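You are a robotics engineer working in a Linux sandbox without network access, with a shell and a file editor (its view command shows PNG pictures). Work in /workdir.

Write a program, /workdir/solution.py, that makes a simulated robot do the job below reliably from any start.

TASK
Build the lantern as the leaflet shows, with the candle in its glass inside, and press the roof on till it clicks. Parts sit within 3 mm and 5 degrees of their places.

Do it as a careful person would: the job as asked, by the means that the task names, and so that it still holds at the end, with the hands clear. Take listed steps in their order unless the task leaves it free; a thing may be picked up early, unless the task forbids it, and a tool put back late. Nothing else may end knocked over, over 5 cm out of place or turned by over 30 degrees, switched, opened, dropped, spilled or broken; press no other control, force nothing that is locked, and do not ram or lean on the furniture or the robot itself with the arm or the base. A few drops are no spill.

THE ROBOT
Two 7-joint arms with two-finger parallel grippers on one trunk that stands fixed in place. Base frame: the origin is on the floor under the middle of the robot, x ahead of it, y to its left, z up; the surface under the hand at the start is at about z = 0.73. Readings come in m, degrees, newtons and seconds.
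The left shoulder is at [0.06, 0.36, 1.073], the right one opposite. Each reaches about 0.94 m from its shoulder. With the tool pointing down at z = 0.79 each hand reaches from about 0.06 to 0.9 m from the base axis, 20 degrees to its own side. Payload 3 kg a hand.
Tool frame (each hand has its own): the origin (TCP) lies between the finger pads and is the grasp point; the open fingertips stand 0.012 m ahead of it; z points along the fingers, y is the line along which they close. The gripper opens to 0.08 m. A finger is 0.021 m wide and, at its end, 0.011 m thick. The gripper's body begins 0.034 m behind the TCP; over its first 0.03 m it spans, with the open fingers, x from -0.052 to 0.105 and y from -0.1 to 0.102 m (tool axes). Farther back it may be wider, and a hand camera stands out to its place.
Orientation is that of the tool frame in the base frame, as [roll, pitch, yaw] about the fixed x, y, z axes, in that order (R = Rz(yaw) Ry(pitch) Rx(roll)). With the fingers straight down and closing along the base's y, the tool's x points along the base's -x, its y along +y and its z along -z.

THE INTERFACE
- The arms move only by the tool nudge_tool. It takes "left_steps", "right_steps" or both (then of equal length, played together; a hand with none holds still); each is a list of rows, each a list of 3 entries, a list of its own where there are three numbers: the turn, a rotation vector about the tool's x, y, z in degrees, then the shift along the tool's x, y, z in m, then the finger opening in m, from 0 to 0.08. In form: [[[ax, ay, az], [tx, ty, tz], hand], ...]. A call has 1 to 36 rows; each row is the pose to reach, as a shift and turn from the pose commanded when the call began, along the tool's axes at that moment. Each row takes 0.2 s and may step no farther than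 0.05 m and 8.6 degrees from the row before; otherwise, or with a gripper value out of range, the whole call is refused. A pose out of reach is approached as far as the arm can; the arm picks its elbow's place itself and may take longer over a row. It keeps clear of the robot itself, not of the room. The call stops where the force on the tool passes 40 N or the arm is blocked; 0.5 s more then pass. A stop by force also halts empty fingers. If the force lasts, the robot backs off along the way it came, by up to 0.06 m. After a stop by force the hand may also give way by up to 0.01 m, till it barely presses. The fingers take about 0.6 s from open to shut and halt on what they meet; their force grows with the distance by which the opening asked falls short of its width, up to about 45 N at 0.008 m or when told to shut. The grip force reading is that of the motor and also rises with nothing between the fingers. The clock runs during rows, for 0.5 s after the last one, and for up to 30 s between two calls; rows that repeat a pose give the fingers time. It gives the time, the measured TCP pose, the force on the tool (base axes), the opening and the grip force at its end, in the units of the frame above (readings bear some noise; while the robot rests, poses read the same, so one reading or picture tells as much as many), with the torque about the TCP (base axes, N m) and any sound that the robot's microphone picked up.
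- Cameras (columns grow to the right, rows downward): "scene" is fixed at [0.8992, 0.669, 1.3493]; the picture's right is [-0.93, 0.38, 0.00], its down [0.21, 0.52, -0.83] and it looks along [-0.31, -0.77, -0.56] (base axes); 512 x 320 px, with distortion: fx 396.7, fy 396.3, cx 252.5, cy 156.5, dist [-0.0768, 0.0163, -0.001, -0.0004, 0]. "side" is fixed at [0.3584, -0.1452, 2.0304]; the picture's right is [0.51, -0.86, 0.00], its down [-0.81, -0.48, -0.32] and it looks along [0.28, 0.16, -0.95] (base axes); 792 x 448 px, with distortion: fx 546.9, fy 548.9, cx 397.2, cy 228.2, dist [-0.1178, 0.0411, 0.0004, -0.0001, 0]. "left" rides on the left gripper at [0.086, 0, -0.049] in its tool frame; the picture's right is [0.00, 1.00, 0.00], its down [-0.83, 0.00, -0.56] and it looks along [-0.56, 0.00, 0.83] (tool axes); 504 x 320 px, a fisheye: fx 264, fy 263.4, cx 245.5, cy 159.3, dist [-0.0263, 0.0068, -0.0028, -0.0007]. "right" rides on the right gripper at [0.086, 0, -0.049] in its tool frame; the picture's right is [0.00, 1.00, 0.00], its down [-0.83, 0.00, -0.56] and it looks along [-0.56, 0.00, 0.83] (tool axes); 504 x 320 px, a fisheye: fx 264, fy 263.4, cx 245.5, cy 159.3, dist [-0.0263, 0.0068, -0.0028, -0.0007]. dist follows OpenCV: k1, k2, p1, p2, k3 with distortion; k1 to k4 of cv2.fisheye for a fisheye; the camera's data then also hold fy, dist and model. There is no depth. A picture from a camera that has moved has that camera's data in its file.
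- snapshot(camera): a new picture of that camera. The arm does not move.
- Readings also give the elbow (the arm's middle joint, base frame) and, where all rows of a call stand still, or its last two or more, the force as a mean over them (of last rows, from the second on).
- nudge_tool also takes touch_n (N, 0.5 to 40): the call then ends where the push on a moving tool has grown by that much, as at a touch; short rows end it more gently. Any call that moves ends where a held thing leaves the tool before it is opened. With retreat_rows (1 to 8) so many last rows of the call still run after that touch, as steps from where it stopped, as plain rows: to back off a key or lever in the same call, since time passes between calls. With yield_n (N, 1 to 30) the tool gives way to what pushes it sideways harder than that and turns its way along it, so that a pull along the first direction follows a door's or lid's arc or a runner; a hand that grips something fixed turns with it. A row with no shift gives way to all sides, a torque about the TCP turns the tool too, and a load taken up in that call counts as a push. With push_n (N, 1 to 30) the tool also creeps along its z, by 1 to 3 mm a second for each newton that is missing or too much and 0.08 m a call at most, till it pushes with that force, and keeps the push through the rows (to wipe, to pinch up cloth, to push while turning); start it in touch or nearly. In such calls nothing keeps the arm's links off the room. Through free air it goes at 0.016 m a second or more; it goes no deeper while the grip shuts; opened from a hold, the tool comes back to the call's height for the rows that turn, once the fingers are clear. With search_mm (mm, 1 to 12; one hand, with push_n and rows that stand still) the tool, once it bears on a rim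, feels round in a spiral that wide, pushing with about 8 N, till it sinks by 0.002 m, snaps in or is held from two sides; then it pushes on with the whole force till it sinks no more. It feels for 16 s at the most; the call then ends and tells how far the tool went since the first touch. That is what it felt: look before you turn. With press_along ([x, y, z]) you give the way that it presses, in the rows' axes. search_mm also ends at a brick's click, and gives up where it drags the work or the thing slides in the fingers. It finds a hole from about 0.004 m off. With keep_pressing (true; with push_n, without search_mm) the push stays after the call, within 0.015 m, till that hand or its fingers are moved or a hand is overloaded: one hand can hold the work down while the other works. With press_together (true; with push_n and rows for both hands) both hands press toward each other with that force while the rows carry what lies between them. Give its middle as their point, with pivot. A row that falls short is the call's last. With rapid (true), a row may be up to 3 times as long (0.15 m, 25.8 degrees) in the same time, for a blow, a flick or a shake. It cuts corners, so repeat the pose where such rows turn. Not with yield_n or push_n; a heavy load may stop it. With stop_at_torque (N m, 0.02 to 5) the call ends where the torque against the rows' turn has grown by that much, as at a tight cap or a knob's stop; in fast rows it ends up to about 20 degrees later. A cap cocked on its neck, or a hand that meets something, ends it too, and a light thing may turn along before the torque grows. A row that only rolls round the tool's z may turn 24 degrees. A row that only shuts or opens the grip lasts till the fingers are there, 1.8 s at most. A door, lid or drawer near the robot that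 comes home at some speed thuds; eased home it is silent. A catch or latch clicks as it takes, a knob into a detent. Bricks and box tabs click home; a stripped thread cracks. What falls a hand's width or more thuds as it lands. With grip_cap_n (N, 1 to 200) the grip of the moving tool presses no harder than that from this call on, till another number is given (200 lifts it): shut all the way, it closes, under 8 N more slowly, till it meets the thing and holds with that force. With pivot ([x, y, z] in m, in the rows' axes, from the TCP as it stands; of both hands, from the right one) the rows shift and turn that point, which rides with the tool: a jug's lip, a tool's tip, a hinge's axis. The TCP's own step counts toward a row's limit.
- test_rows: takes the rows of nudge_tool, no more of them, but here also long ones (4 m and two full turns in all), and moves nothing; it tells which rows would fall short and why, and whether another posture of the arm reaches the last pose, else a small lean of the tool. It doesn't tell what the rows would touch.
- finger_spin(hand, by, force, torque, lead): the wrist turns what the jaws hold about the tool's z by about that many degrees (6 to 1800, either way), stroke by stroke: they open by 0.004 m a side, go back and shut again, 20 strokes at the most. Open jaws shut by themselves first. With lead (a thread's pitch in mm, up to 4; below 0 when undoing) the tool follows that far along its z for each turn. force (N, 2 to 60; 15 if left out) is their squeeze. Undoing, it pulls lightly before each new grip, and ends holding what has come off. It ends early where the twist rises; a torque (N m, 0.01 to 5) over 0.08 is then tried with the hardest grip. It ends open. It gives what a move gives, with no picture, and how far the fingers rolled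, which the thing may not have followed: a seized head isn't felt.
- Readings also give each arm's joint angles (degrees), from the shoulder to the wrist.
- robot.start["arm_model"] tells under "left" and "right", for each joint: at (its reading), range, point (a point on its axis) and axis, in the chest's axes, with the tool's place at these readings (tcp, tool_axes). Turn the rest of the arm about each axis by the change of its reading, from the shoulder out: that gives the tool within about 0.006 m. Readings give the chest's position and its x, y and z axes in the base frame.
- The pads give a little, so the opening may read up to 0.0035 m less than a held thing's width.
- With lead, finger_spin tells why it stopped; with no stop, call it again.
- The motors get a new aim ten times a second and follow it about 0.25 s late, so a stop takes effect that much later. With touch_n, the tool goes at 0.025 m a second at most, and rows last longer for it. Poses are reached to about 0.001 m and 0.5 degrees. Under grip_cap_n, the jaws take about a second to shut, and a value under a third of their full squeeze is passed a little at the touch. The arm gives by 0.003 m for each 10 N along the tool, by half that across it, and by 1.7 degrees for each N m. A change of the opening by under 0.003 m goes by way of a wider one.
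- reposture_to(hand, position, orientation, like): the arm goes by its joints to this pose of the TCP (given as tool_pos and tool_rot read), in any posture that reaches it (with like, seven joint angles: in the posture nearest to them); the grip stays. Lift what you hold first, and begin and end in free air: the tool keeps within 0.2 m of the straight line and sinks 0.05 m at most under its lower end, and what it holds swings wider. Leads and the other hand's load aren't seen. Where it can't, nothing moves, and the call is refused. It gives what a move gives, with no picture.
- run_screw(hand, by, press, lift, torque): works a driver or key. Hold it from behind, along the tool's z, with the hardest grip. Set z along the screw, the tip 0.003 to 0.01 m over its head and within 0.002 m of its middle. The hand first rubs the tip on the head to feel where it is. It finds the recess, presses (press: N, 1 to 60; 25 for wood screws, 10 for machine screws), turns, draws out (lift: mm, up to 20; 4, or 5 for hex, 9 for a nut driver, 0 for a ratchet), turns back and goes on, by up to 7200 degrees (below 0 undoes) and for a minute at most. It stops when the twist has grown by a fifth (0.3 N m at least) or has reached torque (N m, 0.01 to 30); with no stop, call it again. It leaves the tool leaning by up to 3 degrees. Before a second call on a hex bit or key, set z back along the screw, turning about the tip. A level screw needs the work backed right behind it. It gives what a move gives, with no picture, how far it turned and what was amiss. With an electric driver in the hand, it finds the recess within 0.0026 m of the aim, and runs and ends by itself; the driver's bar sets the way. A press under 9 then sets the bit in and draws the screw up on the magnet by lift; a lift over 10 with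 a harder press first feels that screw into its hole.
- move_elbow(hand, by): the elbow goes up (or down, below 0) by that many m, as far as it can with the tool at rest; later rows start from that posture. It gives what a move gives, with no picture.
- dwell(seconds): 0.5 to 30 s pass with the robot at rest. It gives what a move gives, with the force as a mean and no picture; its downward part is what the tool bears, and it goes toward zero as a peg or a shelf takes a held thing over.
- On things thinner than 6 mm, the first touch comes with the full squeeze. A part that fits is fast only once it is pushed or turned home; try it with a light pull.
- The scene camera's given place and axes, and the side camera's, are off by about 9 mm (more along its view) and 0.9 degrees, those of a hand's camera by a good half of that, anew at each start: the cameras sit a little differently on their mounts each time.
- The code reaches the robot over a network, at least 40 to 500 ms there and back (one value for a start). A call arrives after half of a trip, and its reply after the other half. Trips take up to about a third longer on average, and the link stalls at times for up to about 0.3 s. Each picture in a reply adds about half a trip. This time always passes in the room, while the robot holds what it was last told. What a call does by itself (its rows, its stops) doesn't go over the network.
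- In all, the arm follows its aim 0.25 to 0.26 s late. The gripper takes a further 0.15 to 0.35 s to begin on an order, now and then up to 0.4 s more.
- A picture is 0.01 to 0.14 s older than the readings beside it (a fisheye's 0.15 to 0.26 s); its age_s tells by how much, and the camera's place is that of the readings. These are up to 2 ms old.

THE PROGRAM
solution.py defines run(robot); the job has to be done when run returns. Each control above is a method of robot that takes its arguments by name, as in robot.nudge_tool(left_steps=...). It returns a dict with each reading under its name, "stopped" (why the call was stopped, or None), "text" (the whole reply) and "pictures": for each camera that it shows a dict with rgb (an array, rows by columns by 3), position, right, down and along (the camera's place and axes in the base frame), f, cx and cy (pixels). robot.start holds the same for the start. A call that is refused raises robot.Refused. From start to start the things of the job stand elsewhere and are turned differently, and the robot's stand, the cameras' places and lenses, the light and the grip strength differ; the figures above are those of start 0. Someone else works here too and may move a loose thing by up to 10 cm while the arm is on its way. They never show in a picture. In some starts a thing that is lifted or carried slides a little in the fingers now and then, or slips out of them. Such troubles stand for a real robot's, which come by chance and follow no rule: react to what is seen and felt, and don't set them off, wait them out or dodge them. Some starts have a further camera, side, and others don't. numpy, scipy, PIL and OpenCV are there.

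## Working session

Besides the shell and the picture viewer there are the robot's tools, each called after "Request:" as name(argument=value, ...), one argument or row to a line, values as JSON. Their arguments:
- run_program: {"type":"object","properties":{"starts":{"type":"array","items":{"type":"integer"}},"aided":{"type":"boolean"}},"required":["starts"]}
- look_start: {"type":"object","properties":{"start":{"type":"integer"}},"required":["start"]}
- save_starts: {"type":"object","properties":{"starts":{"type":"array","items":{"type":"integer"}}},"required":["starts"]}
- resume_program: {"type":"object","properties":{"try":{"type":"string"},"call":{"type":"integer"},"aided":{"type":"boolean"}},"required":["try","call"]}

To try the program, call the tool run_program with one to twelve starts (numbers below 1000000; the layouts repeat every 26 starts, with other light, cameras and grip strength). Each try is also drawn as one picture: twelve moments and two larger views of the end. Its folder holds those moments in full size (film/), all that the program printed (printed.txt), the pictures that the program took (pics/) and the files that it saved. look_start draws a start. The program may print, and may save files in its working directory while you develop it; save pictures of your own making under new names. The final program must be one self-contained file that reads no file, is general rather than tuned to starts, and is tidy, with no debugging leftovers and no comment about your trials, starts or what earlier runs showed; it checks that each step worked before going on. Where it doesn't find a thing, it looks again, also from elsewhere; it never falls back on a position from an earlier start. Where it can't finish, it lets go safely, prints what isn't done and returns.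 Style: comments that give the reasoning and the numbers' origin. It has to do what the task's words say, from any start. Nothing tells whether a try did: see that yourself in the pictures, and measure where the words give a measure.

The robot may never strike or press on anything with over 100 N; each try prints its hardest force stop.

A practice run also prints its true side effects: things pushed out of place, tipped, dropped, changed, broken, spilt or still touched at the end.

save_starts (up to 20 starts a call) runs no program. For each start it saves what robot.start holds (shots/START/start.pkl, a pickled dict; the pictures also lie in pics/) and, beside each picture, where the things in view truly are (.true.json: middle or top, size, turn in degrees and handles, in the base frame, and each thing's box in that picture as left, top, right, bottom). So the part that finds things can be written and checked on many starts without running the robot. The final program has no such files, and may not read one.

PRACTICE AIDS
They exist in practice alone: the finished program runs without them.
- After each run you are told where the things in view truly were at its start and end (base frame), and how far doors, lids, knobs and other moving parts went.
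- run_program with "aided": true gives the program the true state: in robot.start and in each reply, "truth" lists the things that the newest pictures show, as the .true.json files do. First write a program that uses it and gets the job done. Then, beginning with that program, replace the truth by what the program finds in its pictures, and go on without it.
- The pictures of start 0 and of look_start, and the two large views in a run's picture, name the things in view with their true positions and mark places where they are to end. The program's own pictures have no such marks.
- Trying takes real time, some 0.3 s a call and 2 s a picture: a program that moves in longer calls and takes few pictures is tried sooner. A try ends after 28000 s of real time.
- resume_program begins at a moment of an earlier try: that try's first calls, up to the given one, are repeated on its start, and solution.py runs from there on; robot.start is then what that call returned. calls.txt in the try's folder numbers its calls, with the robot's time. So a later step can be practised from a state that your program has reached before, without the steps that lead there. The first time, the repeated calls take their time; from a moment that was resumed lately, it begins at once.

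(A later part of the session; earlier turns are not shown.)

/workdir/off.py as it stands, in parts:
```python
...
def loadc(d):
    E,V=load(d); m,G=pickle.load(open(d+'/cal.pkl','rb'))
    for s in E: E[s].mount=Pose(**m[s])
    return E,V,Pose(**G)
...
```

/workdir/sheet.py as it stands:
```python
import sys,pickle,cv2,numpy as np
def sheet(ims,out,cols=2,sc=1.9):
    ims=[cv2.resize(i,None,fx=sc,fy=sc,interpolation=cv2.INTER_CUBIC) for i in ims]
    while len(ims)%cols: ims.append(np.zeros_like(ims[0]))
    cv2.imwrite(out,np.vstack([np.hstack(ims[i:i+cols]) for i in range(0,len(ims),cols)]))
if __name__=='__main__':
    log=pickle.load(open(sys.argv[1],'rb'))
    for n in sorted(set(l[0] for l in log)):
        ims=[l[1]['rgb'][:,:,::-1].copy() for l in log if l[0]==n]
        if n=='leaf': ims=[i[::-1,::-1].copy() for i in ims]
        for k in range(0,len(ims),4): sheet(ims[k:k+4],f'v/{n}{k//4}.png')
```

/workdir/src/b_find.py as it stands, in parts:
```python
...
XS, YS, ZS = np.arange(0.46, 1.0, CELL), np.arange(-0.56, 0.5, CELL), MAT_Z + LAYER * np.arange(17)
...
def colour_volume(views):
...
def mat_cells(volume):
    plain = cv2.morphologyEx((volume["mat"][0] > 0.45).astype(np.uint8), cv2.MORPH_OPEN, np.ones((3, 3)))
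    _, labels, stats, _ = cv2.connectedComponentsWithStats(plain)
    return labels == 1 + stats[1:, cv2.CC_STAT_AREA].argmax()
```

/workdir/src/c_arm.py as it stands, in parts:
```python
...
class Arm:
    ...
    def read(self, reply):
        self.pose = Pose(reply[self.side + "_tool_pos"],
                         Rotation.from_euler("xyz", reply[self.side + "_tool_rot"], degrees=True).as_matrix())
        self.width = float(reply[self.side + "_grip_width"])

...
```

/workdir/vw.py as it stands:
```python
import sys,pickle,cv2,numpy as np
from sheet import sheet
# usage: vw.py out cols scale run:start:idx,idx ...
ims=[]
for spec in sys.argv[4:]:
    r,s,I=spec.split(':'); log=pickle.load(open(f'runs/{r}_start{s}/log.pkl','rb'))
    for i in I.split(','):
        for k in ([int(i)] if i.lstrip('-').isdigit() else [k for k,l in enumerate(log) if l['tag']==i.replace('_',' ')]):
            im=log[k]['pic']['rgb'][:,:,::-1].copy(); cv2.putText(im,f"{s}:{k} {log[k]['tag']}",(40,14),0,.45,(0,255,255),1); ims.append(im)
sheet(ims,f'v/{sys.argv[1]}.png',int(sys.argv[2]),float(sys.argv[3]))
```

```bash
cd /workdir && grep "==\|SETB" runs/014_start18/trace.txt | cut -c1-170 | head -50; echo; grep -n "== insert.*roof" -A22 runs/014_start33/trace.txt | cut -c1-190; head -1 runs/014_start18/trace.txt
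```

```text
== let_go 0
== survey 0 0
== add_part 76.6 glass 
== insert 76.6 glass[708.8,181.9,739.0]y0.0t0.0 left s4.6 pick y80 l0 put y-0 [780.0,79.9,764.0]y-0.0t0.0 
== grip 110.5  glass 
== line_up 130.6  glass   
== release 138.4 
== add_part 144.2 candle 
== make_room 144.2 candle[759.9,-58.1,739.0]y0.0t0.0
== grip 155.5  frame 
== release 164.6 
== make_room 169.1 candle[759.9,-58.1,739.0]y0.0t0.0
== grip 182.6  frame 
== release 191.7 
== make_room 196.2 candle[759.9,-58.1,739.0]y0.0t0.0
== grip 209.4  frame 
== release 218.4 
== make_room 223.0 candle[759.9,-58.1,739.0]y0.0t0.0
== grip 235.1  frame 
== release 245.5 
SETBACK the candle could not be brought within reach
== let_go 250.2
== survey 250.2 1
== add_part 287.5 candle 
== make_room 287.5 candle[760.3,-58.2,739.0]y0.0t0.0
== grip 316.7  frame 
== release 338.7 
== make_room 343.2 candle[760.3,-58.2,739.0]y0.0t0.0
== grip 354.2  frame 
== release 371.4 
== make_room 376.0 candle[760.3,-58.2,739.0]y0.0t0.0
== grip 387.3  frame 
== release 407.7 
== set_aside 413.0 candle[760.3,-58.2,739.0]y0.0t0.0 right s13.3 pick y0 l0 put y25 [733.0,7.0,739.0]y0.0t0.0
== grip 427.7  candle 
== release 448.0 
SETBACK the candle could not be brought within reach
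== let_go 451.0
== survey 451.0 2
== add_part 491.4 candle 
== insert 491.4 candle[732.9,6.8,739.0]y0.0t0.0 left s14.7 pick y25 l0 put y-0 [807.8,130.0,756.5]y-0.1t0.0 
== grip 515.0  candle 
== line_up 533.5  candle   
== release 549.5 
== add_part 555.1 red 
== insert 555.1 red[814.9,366.2,739.0]y0.6t0.6 left s8.2 pick y1 l25 put y-90 [847.1,130.5,750.5]y89.9t0.0 
== grip 561.0  red 
== line_up 576.0  red   
== release 587.9 
== add_part 593.6 red 

307:== insert 358.8 roof[836.7,1.9,739.0]y-9.3t0.0 right s11.0 pick y31 l25 put y36 [677.7,34.2,834.0]y-3.7t0.0 
308-      215 l 363.2 [ 503.7  419.9 1000.3] F [0.3, -0.3, -0.7] w 0.0144 0.1  
309-      216 r 367.4 [835.4   1.9 840.3] F [0.4, 0.1, 0.0] w 0.0398 0.0  
310-      217 r 368.7 [835.6   1.7 840.6] F [0.3, 0.6, 0.2] w 0.0398 0.1  
311-    shot 36 right 
312-   fit roof 1 (3, 3, 0.1, 0.01, 0.01, 3) [836.7,1.9,739.0]y-9.3t0.0 -> [836.9,2.5,739.0]y-9.3t0.0 q0.73 err [-0.1  0.5 -0. ] 0.1s
313-== grip 368.7  roof 
314-      219 r 370.7 [836.1   2.8 816.3] F [0.1, -0.2, 0.3] w 0.0398 0.0  
315-      220 r 371.8 [836.8   3.5 816.6] F [0.3, -0.4, 0.2] w 0.0398 0.1  
316-      221 r 372.9 [836.6   1.7 816.4] F [-0.1, -0.1, 0.5] w 0.0398 0.0  
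317-      222 r 374.1 [837.3   2.5 816.3] F [0.1, -0.1, -0.2] w 0.0398 0.2  
318-      223 r 375.2 [837.6   3.1 817.4] F [0.2, -0.6, -0.3] w 0.0398 0.0  
319-      224 r 376.3 [836.5   2.2 817.4] F [0.0, 0.4, -0.1] w 0.0398 0.1  
320-      225 r 377.4 [836.5   2.3 817.4] F [0.2, 0.1, -0.1] w 0.0398 0.1  
321-      226 r 379.2 [835.8   2.1 794.6] F [1.0, 0.3, 1.3] w 0.0398 0.1  
322-      227 r 380.3 [836.7   2.8 796. ] F [0.3, 1.1, -0.8] w 0.0398 0.0  
323-      228 r 381.4 [836.7   2.8 796.1] F [0.8, 0.1, -0.2] w 0.0398 0.0  
324-      229 r 382.5 [838.1   2.9 794.1] F [0.1, -0.6, 1.3] w 0.0398 0.1  
325-      230 r 383.6 [837.4   2.2 794.6] F [-0.5, -0.1, -0.1] w 0.0398 0.0  
326-      231 r 384.7 [836.7   2.1 795.2] F [0.2, -0.4, -0.3] w 0.0398 0.1  
327-      232 r 386.6 [836.7   2.3 795.1] F [-0.2, -1.1, 0.1] w 0.0199 21.9  
328-      233 r 387.9 [836.3   1.2 816.7] F [0.5, -0.3, -0.8] w 0.0199 21.7  roof[836,1,791]y-9t0
329-      234 r 390.4 [676.3  34.8 912. ] F [-0.3, 0.0, -0.5] w 0.0199 21.8  roof[676,35,887]y-4t0
glass[709,182,759]y110t0 candle[760,-58,770]y-116t0 pane[815,367,783]y0t2 pane[815,267,783]y0t2 pane[815,317,783]y0t2 pane[815,217,783]y0t2 roof[857,-51,770]y79t0 frame[780,80,790]y-90t0
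```

```bash
cd /workdir && grep -n "frame\[" runs/014_start33/trace.txt | grep -v "fit \|==" | cut -c1-260; sed -n 331,350p runs/014_start33/trace.txt | cut -c1-220; grep "fit frame" runs/014_start33/trace.txt | cut -c1-160
```

```text
1:glass[651,-226,759]y146t0 candle[778,-196,770]y135t0 pane[715,317,783]y0t2 pane[715,217,783]y0t2 pane[715,267,783]y0t2 pane[715,167,783]y0t2 roof[837,2,770]y-9t0 frame[680,30,790]y-90t0 board[735,30,743]y-90t0
206:      144 l 249.8 [641.   28.2 846.8] F [0.3, -3.0, -0.2] w 0.0021 22.1 ["stopped in row 22 (left hand): the force on the tool changed by as much as was asked; the commanded pose now lies on the row's line, as far along as the tool got"] glass[680,32,773]y
207:      145 l 252.0 [641.5  28.8 937.8] F [-0.3, -0.3, -1.1] w 0.0021 22.4  glass[679,31,771]y145t0 candle[679,31,787]y140t0 pane[718,31,795]y-91t0 pane[641,33,889]y-90t4 frame[679,31,790]y-91t0
217:      152 l 263.6 [639.6  30.3 846.5] F [-1.9, -2.6, 1.4] w 0.0021 22.2 ["stopped in row 23 (left hand): the force on the tool changed by as much as was asked; the commanded pose now lies on the row's line, as far along as the tool got"] glass[679,34,772]y
218:      153 l 265.7 [641.8  31.9 940.9] F [0.3, 0.2, -0.7] w 0.0021 22.1  glass[679,33,771]y143t0 candle[678,32,787]y139t0 pane[717,31,795]y-92t0 pane[642,37,892]y-91t3 frame[678,32,790]y-92t0
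226:      158 l 271.0 [639.3  34.7 932.5] F [-0.5, -3.2, 0.7] w 0.0021 21.4  glass[678,34,771]y142t0 candle[678,33,787]y138t0 pane[717,32,796]y-93t0 pane[640,39,884]y-92t4 frame[678,33,790]y-93t0
227:      159 l 276.5 [638.2  32.2 845.6] F [-0.7, -2.1, 0.5] w 0.0021 22.7 ["stopped in row 24 (left hand): the force on the tool changed by as much as was asked; the commanded pose now lies on the row's line, as far along as the tool got"] glass[678,35,772]y
229:      160 l 278.2 [639.1  34.3 845.6] F [0.0, -0.3, 0.7] w 0.0144 0.1  glass[678,35,771]y142t0 candle[678,34,787]y137t0 pane[716,31,795]y-94t0 pane[638,36,795]y-93t0 frame[677,34,790]y-94t0
      235 r 391.7 [676.3  34.8 912.3] F [1.0, 0.1, -1.1] w 0.0199 22.4  
    shot 37 right 
   fit roof 1 (1.0, 0.4, 5, 0.4, 3, 3) [676.6,35.2,856.1]y-4.1t0.2 -> [677.2,36.8,853.7]y-5.5t2.1 q0.52 err [ 0.7  0.8 -2.4] 0.2s
   fit frame 1 (3, 3, 0.1, 0.01, 0.01, 2) [677.7,34.2,739.0]y-3.7t0.0 -> [677.4,34.2,739.0]y-3.7t0.0 q0.93 err [0.4 0.2 0. ] 0.3s
      237 r 393.7 [676.2  35.6 903.5] F [0.5, 0.7, 0.0] w 0.0199 21.6  roof[676,35,878]y-3t2
      238 r 394.8 [677.3  34.3 904. ] F [0.3, -0.1, -1.1] w 0.0199 22.2  roof[677,34,879]y-2t2
      239 r 396.7 [677.3  34.  890.4] F [-1.3, 0.1, 2.5] w 0.0201 21.6 ['heard: snap'] roof[677,34,865]y-3t0
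== release 396.7 
      240 r 398.8 [677.3  34.  890.3] F [0.4, 0.4, 0.5] w 0.032 0.1  
      241 r 400.1 [676.2  33.7 933.5] F [-1.2, -0.2, -0.1] w 0.032 0.0  
      242 r 401.0 [676.4  33.4 933.8] F [-0.6, 0.2, 0.3] w 0.032 0.0  
      243 r 402.3 [676.4  33.4 933.8] F [0.3, 1.2, -0.2] w 0.032 0.1  
    shot 38 right 
   fit roof 1 (1.5, 1.5, 2, 3, 3, 2) [677.4,34.2,834.0]y-3.7t0.0 -> [677.4,34.2,834.2]y-3.4t0.2 q0.91 err [0.6 0.3 0.2] 0.1s
== let_go 402.3
      245 r 406.6 [ 497.9 -420.2  997.3] F [0.7, 0.3, 0.2] w 0.032 0.0  
   fit frame 16 (8, 8, 0.1, 0.01, 0.01, 5) [682.0,22.0,739.0]y0.0t0.0 -> [680.0,30.0,739.0]y-0.1t0.0 q0.92 err [ 0. -0. -0.] 5.9s
   fit frame 1 (3, 3, 0.1, 0.01, 0.01, 2) [680.0,30.0,739.0]y-0.1t0.0 -> [680.0,29.9,739.0]y-0.1t0.0 q0.95 err [-0.  -0.1 -0. ] 0.2s
   fit frame 1 (3, 3, 0.1, 0.01, 0.01, 2) [680.0,29.9,739.0]y-0.1t0.0 -> [680.5,29.9,739.0]y-0.1t0.0 q0.95 err [ 0.5 -0.1 -0. ] 0.2s
   fit frame 1 (3, 3, 0.1, 0.01, 0.01, 2) [680.5,29.9,739.0]y-0.1t0.0 -> [680.3,30.3,739.0]y-0.1t0.0 q0.95 err [ 0.3  0.3 -0. ] 0.2s
   fit frame 1 (3, 3, 0.1, 0.01, 0.01, 2) [680.3,30.3,739.0]y-0.1t0.0 -> [680.3,30.1,739.0]y-0.1t0.0 q0.95 err [ 0.3  0.1 -0. ] 0.2s
   fit frame 1 (3, 3, 0.1, 0.01, 0.01, 2) [680.3,30.1,739.0]y-0.1t0.0 -> [679.9,29.9,739.0]y-0.1t0.0 q0.97 err [-0.1 -0.1 -0. ] 0.2s
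   fit frame 1 (3, 3, 0.1, 0.01, 0.01, 2) [679.9,29.9,739.0]y-0.1t0.0 -> [680.0,30.1,739.0]y-0.1t0.0 q0.98 err [ 0.   0.1 -0. ] 0.2s
   fit frame 1 (3, 3, 0.1, 0.01, 0.01, 2) [680.0,30.1,739.0]y-0.1t0.0 -> [680.0,30.1,739.0]y-0.0t0.0 q0.96 err [ 0.   0.1 -0. ] 0.2s
   fit frame 1 (3, 3, 0.1, 0.01, 0.01, 2) [680.0,30.1,739.0]y-0.0t0.0 -> [679.3,30.5,739.0]y-0.7t0.0 q0.94 err [ 0.3 -0.5 -0. ] 0.2s
   fit frame 1 (3, 3, 0.1, 0.01, 0.01, 2) [679.3,30.5,739.0]y-0.7t0.0 -> [678.3,32.2,739.0]y-2.2t0.0 q0.96 err [ 0.3  0.2 -0. ] 0.2s
   fit frame 1 (3, 3, 0.1, 0.01, 0.01, 2) [678.3,32.2,739.0]y-2.2t0.0 -> [677.4,34.1,739.0]y-3.7t0.0 q0.98 err [0.4 0.1 0. ] 0.2s
   fit frame 1 (3, 3, 0.1, 0.01, 0.01, 2) [677.4,34.1,739.0]y-3.7t0.0 -> [677.3,34.0,739.0]y-3.8t0.0 q0.94 err [0.3 0.  0. ] 0.2s
   fit frame 1 (3, 3, 0.1, 0.01, 0.01, 2) [677.3,34.0,739.0]y-3.8t0.0 -> [677.8,34.2,739.0]y-3.7t0.0 q0.92 err [0.8 0.2 0. ] 0.3s
   fit frame 1 (3, 3, 0.1, 0.01, 0.01, 2) [677.8,34.2,739.0]y-3.7t0.0 -> [677.7,34.3,739.0]y-3.9t0.0 q0.96 err [0.7 0.3 0. ] 0.2s
   fit frame 1 (3, 3, 0.1, 0.01, 0.01, 2) [677.7,34.3,739.0]y-3.9t0.0 -> [677.7,34.2,739.0]y-3.7t0.0 q0.97 err [0.7 0.2 0. ] 0.2s
   fit frame 1 (3, 3, 0.1, 0.01, 0.01, 2) [677.7,34.2,739.0]y-3.7t0.0 -> [677.4,34.2,739.0]y-3.7t0.0 q0.93 err [0.4 0.2 0. ] 0.3s
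```

```bash
cd /workdir && sed -n 188,236p runs/014_start33/trace.txt | sed 's/\["stopped in row[^]]*\]/[touch]/' | cut -c1-250; python vw.py a 2 1.5 014:33:27,28,29,30
```

```text
      131 l 227.6 [715.7 267.  862.4] F [0.0, 1.0, -0.2] w 0.0302 0.1  
    shot 25 left 
   fit red 1 (0.3, 3, 0.1, 1, 0.01, 0.3) [714.9,266.5,739.0]y-0.3t1.1 -> [714.9,265.6,739.0]y-0.1t1.7 q0.82 err [-0.1 -0.1  0.5] 0.0s
== grip 227.6  red 
      133 l 229.6 [715.9 266.5 839.4] F [0.4, -0.3, 0.5] w 0.0302 0.1  
      134 l 230.6 [715.2 267.3 839.9] F [-0.6, -0.1, 0.5] w 0.0302 0.0  
      135 l 231.7 [714.7 268.2 839.7] F [-0.6, -0.2, -0.1] w 0.0302 0.0  
      136 l 233.5 [715.4 267.9 818.2] F [-0.5, -0.2, 0.1] w 0.0302 0.0  
      137 l 235.4 [715.5 266.8 818.5] F [-0.4, -3.5, 0.4] w 0.0023 22.4  pane[719,31,795]y-90t0 pane[715,266,784]y0t1
      138 l 236.7 [715.4 268.  838.3] F [0.0, -0.9, -0.4] w 0.0021 21.9  pane[712,267,790]y0t5
      139 l 240.6 [642.6  28.4 936.4] F [0.4, 0.0, -0.2] w 0.0021 21.8  pane[642,32,888]y-90t5
== line_up 240.6  red   
      140 l 241.9 [643.1  28.7 936.4] F [-0.6, 0.3, -1.7] w 0.0021 22.1  pane[643,32,887]y-90t5
    shot 26 left 
   fit red 1 (0.5, 0.4, 5, 0.3, 0.7, 0.3) [643.2,29.0,857.2]y89.8t0.1 -> [643.2,29.0,855.0]y89.8t0.2 q0.67 err [ 0.3 -2.9 12.5] 0.0s
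   fit frame 1 (3, 3, 0.1, 0.01, 0.01, 2) [680.0,30.1,739.0]y-0.1t0.0 -> [680.0,30.1,739.0]y-0.0t0.0 q0.96 err [ 0.   0.1 -0. ] 0.2s
      142 l 243.6 [642.8  28.8 927.3] F [0.5, 1.2, 0.0] w 0.0021 21.6  pane[642,32,879]y-90t5
      143 l 244.7 [640.6  29.3 927.5] F [-0.3, 0.7, -0.9] w 0.0021 21.9  pane[641,33,879]y-90t5
      144 l 249.8 [641.   28.2 846.8] F [0.3, -3.0, -0.2] w 0.0021 22.1 [touch] glass[680,32,773]y145t3 candle[680,32,789]y141t3 pane[719,33,798]y-90t3 pane[641,33,798]y-90t3 frame[680,33,792]y-90t3
      145 l 252.0 [641.5  28.8 937.8] F [-0.3, -0.3, -1.1] w 0.0021 22.4  glass[679,31,771]y145t0 candle[679,31,787]y140t0 pane[718,31,795]y-91t0 pane[641,33,889]y-90t4 frame[679,31,790]y-91t0
== line_up 252.0  red   
      146 l 253.3 [641.3  28.8 937.7] F [-0.3, -0.7, -1.0] w 0.0021 21.8  
    shot 27 left 
   fit red 1 (0.5, 0.4, 5, 0.3, 0.7, 0.3) [641.8,29.0,856.3]y90.3t0.3 -> [641.8,29.1,854.4]y90.3t0.2 q0.72 err [ 0.7 -3.8  9.9] 0.1s
   fit frame 1 (3, 3, 0.1, 0.01, 0.01, 2) [680.0,30.1,739.0]y-0.0t0.0 -> [679.3,30.5,739.0]y-0.7t0.0 q0.94 err [ 0.3 -0.5 -0. ] 0.2s
      148 l 255.1 [641.2  29.  928.6] F [-0.2, 0.1, -1.2] w 0.0021 21.5  pane[641,33,880]y-91t4
      149 l 256.2 [640.3  29.8 929.3] F [0.2, 0.2, -0.7] w 0.0021 21.0  pane[640,34,881]y-91t4
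      150 l 257.3 [640.3  29.9 929.2] F [0.9, 0.4, -0.2] w 0.0021 21.8  pane[641,34,881]y-91t4
      151 l 258.4 [640.2  30.5 929.9] F [0.3, -1.4, 0.6] w 0.0021 22.5  pane[640,35,881]y-91t4
      152 l 263.6 [639.6  30.3 846.5] F [-1.9, -2.6, 1.4] w 0.0021 22.2 [touch] glass[679,34,772]y143t2 candle[678,34,788]y139t2 pane[717,33,797]y-92t2 pane[640,35,798]y-91t3 frame[678,34,791]y-92t2
      153 l 265.7 [641.8  31.9 940.9] F [0.3, 0.2, -0.7] w 0.0021 22.1  glass[679,33,771]y143t0 candle[678,32,787]y139t0 pane[717,31,795]y-92t0 pane[642,37,892]y-91t3 frame[678,32,790]y-92t0
== line_up 265.7  red   
      154 l 267.0 [641.2  31.5 940.2] F [-0.7, -1.0, -0.9] w 0.0021 21.9  pane[641,37,892]y-91t3
    shot 28 left 
   fit red 1 (0.5, 0.4, 5, 0.3, 0.7, 0.3) [641.5,32.4,856.9]y89.3t0.2 -> [641.3,32.4,853.1]y89.3t0.3 q0.75 err [ 0.4 -4.8  5.6] 0.0s
   fit frame 1 (3, 3, 0.1, 0.01, 0.01, 2) [679.3,30.5,739.0]y-0.7t0.0 -> [678.3,32.2,739.0]y-2.2t0.0 q0.96 err [ 0.3  0.2 -0. ] 0.2s
      156 l 268.7 [641.   33.  933.4] F [-0.8, -0.4, 0.4] w 0.0021 22.3  pane[641,38,885]y-92t3
      157 l 269.8 [639.8  33.8 934. ] F [-0.1, -2.8, -0.7] w 0.0021 22.3  pane[717,31,796]y-93t0 pane[641,38,885]y-92t4
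      158 l 271.0 [639.3  34.7 932.5] F [-0.5, -3.2, 0.7] w 0.0021 21.4  glass[678,34,771]y142t0 candle[678,33,787]y138t0 pane[717,32,796]y-93t0 pane[640,39,884]y-92t4 frame[678,33,790]y-93t0
      159 l 276.5 [638.2  32.2 845.6] F [-0.7, -2.1, 0.5] w 0.0021 22.7 [touch] glass[678,35,772]y142t1 candle[678,35,788]y137t1 pane[716,33,797]y-94t1 pane[639,38,797]y-93t2 frame[677,35,791]y-94t1
== release 276.5 
      160 l 278.2 [639.1  34.3 845.6] F [0.0, -0.3, 0.7] w 0.0144 0.1  glass[678,35,771]y142t0 candle[678,34,787]y137t0 pane[716,31,795]y-94t0 pane[638,36,795]y-93t0 frame[677,34,790]y-94t0
      161 l 279.6 [639.2  34.9 890.3] F [0.3, 0.3, -0.2] w 0.0144 0.0  
      162 l 280.5 [639.9  35.4 898.7] F [0.2, 0.2, -0.5] w 0.0144 0.1  
      163 l 281.8 [639.4  35.  898.5] F [0.0, 0.1, 0.5] w 0.0144 0.1  
    shot 29 left 
   fit frame 1 (3, 3, 0.1, 0.01, 0.01, 2) [678.3,32.2,739.0]y-2.2t0.0 -> [677.4,34.1,739.0]y-3.7t0.0 q0.98 err [0.4 0.1 0. ] 0.2s
   fit red 1 (0.5, 1.5, 3, 1, 0.5, 1) [638.5,36.6,750.5]y86.3t0.0 -> [638.6,36.6,751.4]y86.7t0.1 q0.69 err [0.7 0.6 0.9] 0.0s
== add_part 281.8 green 
```

View /workdir/v/a.png

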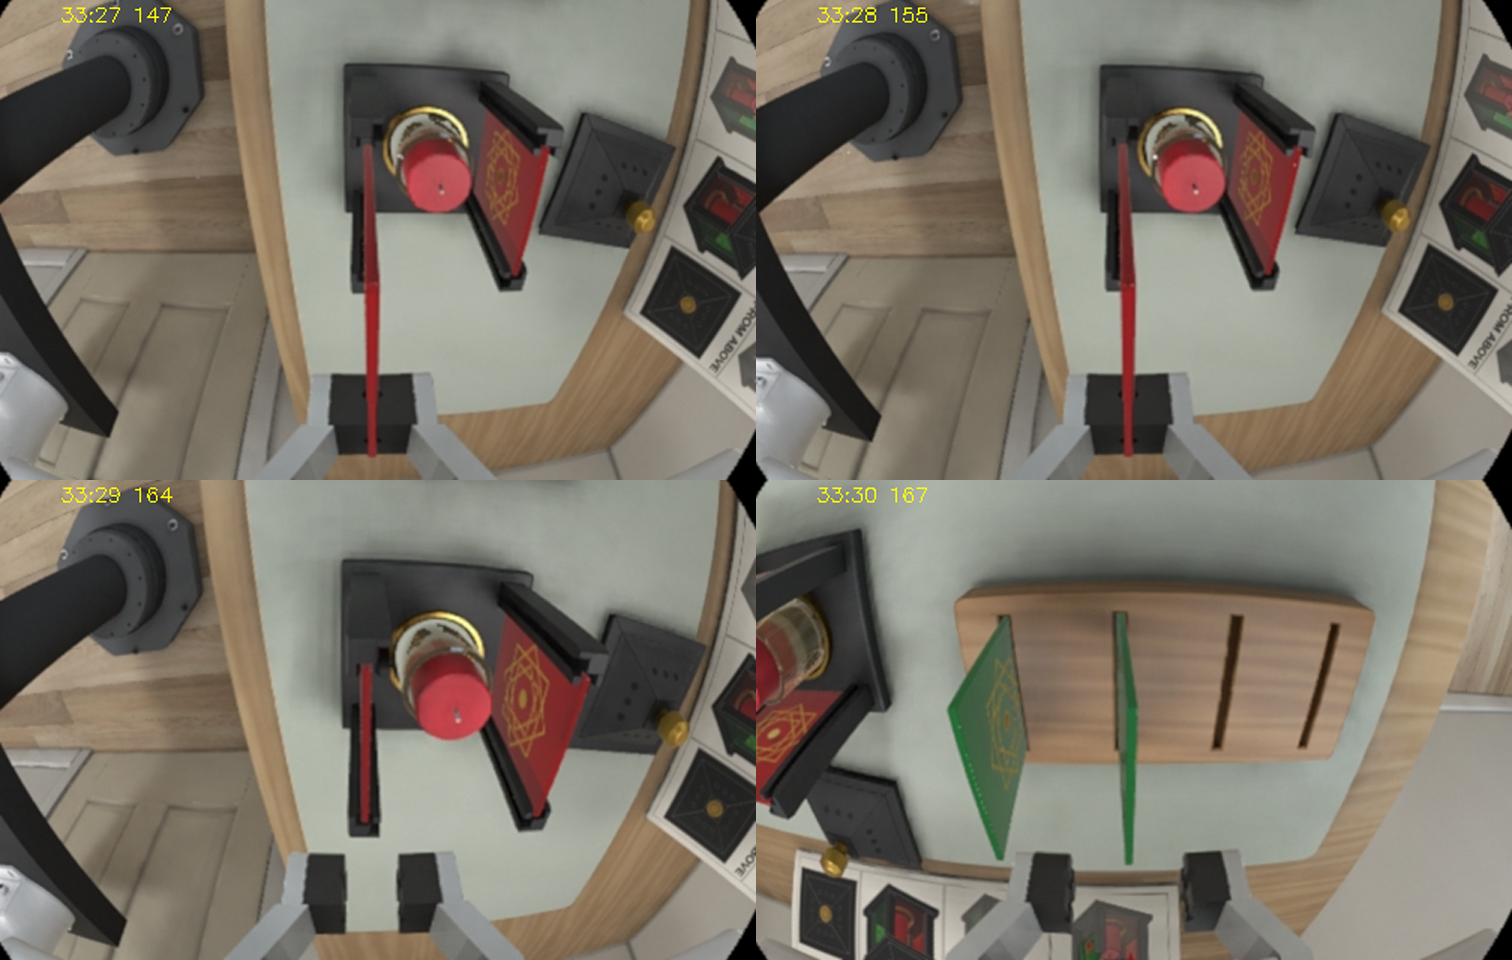

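```bash
cd /workdir && cat > t8.py <<'EOF'
exec(open('off.py').read()+open('src/c_arm.py').read()+open('src/e_job.py').read())
E,V,F=loadc('runs/014_start18'); vol=colour_volume(V[:16]); mat=mat_cells(vol)
im=np.dstack([mat*255,(vol['mat'][0]*255),vol['mat'][0]*255]).astype(np.uint8)
ims=[im[::-1,::-1]]
for s in (4,19,23):
    E,V,F=loadc(f'runs/014_start{s}'); vol=colour_volume(V[:8]); mat=mat_cells(vol)
    ims.append(np.dstack([mat*255,(vol['mat'][0]*255),vol['mat'][0]*255]).astype(np.uint8)[::-1,::-1]); print(XS[mat.sum(1)>30][[0,-1]]-F.p[0],YS[mat.sum(0)>30][[0,-1]]-F.p[1])
sheet([np.ascontiguousarray(i) for i in ims],'v/a.png',2,2)
EOF
python t8.py
```

```text
[-0.1   0.21] [-0.35  0.35]
[-0.1   0.21] [-0.35  0.35]
[-0.1   0.21] [-0.34  0.35]
```

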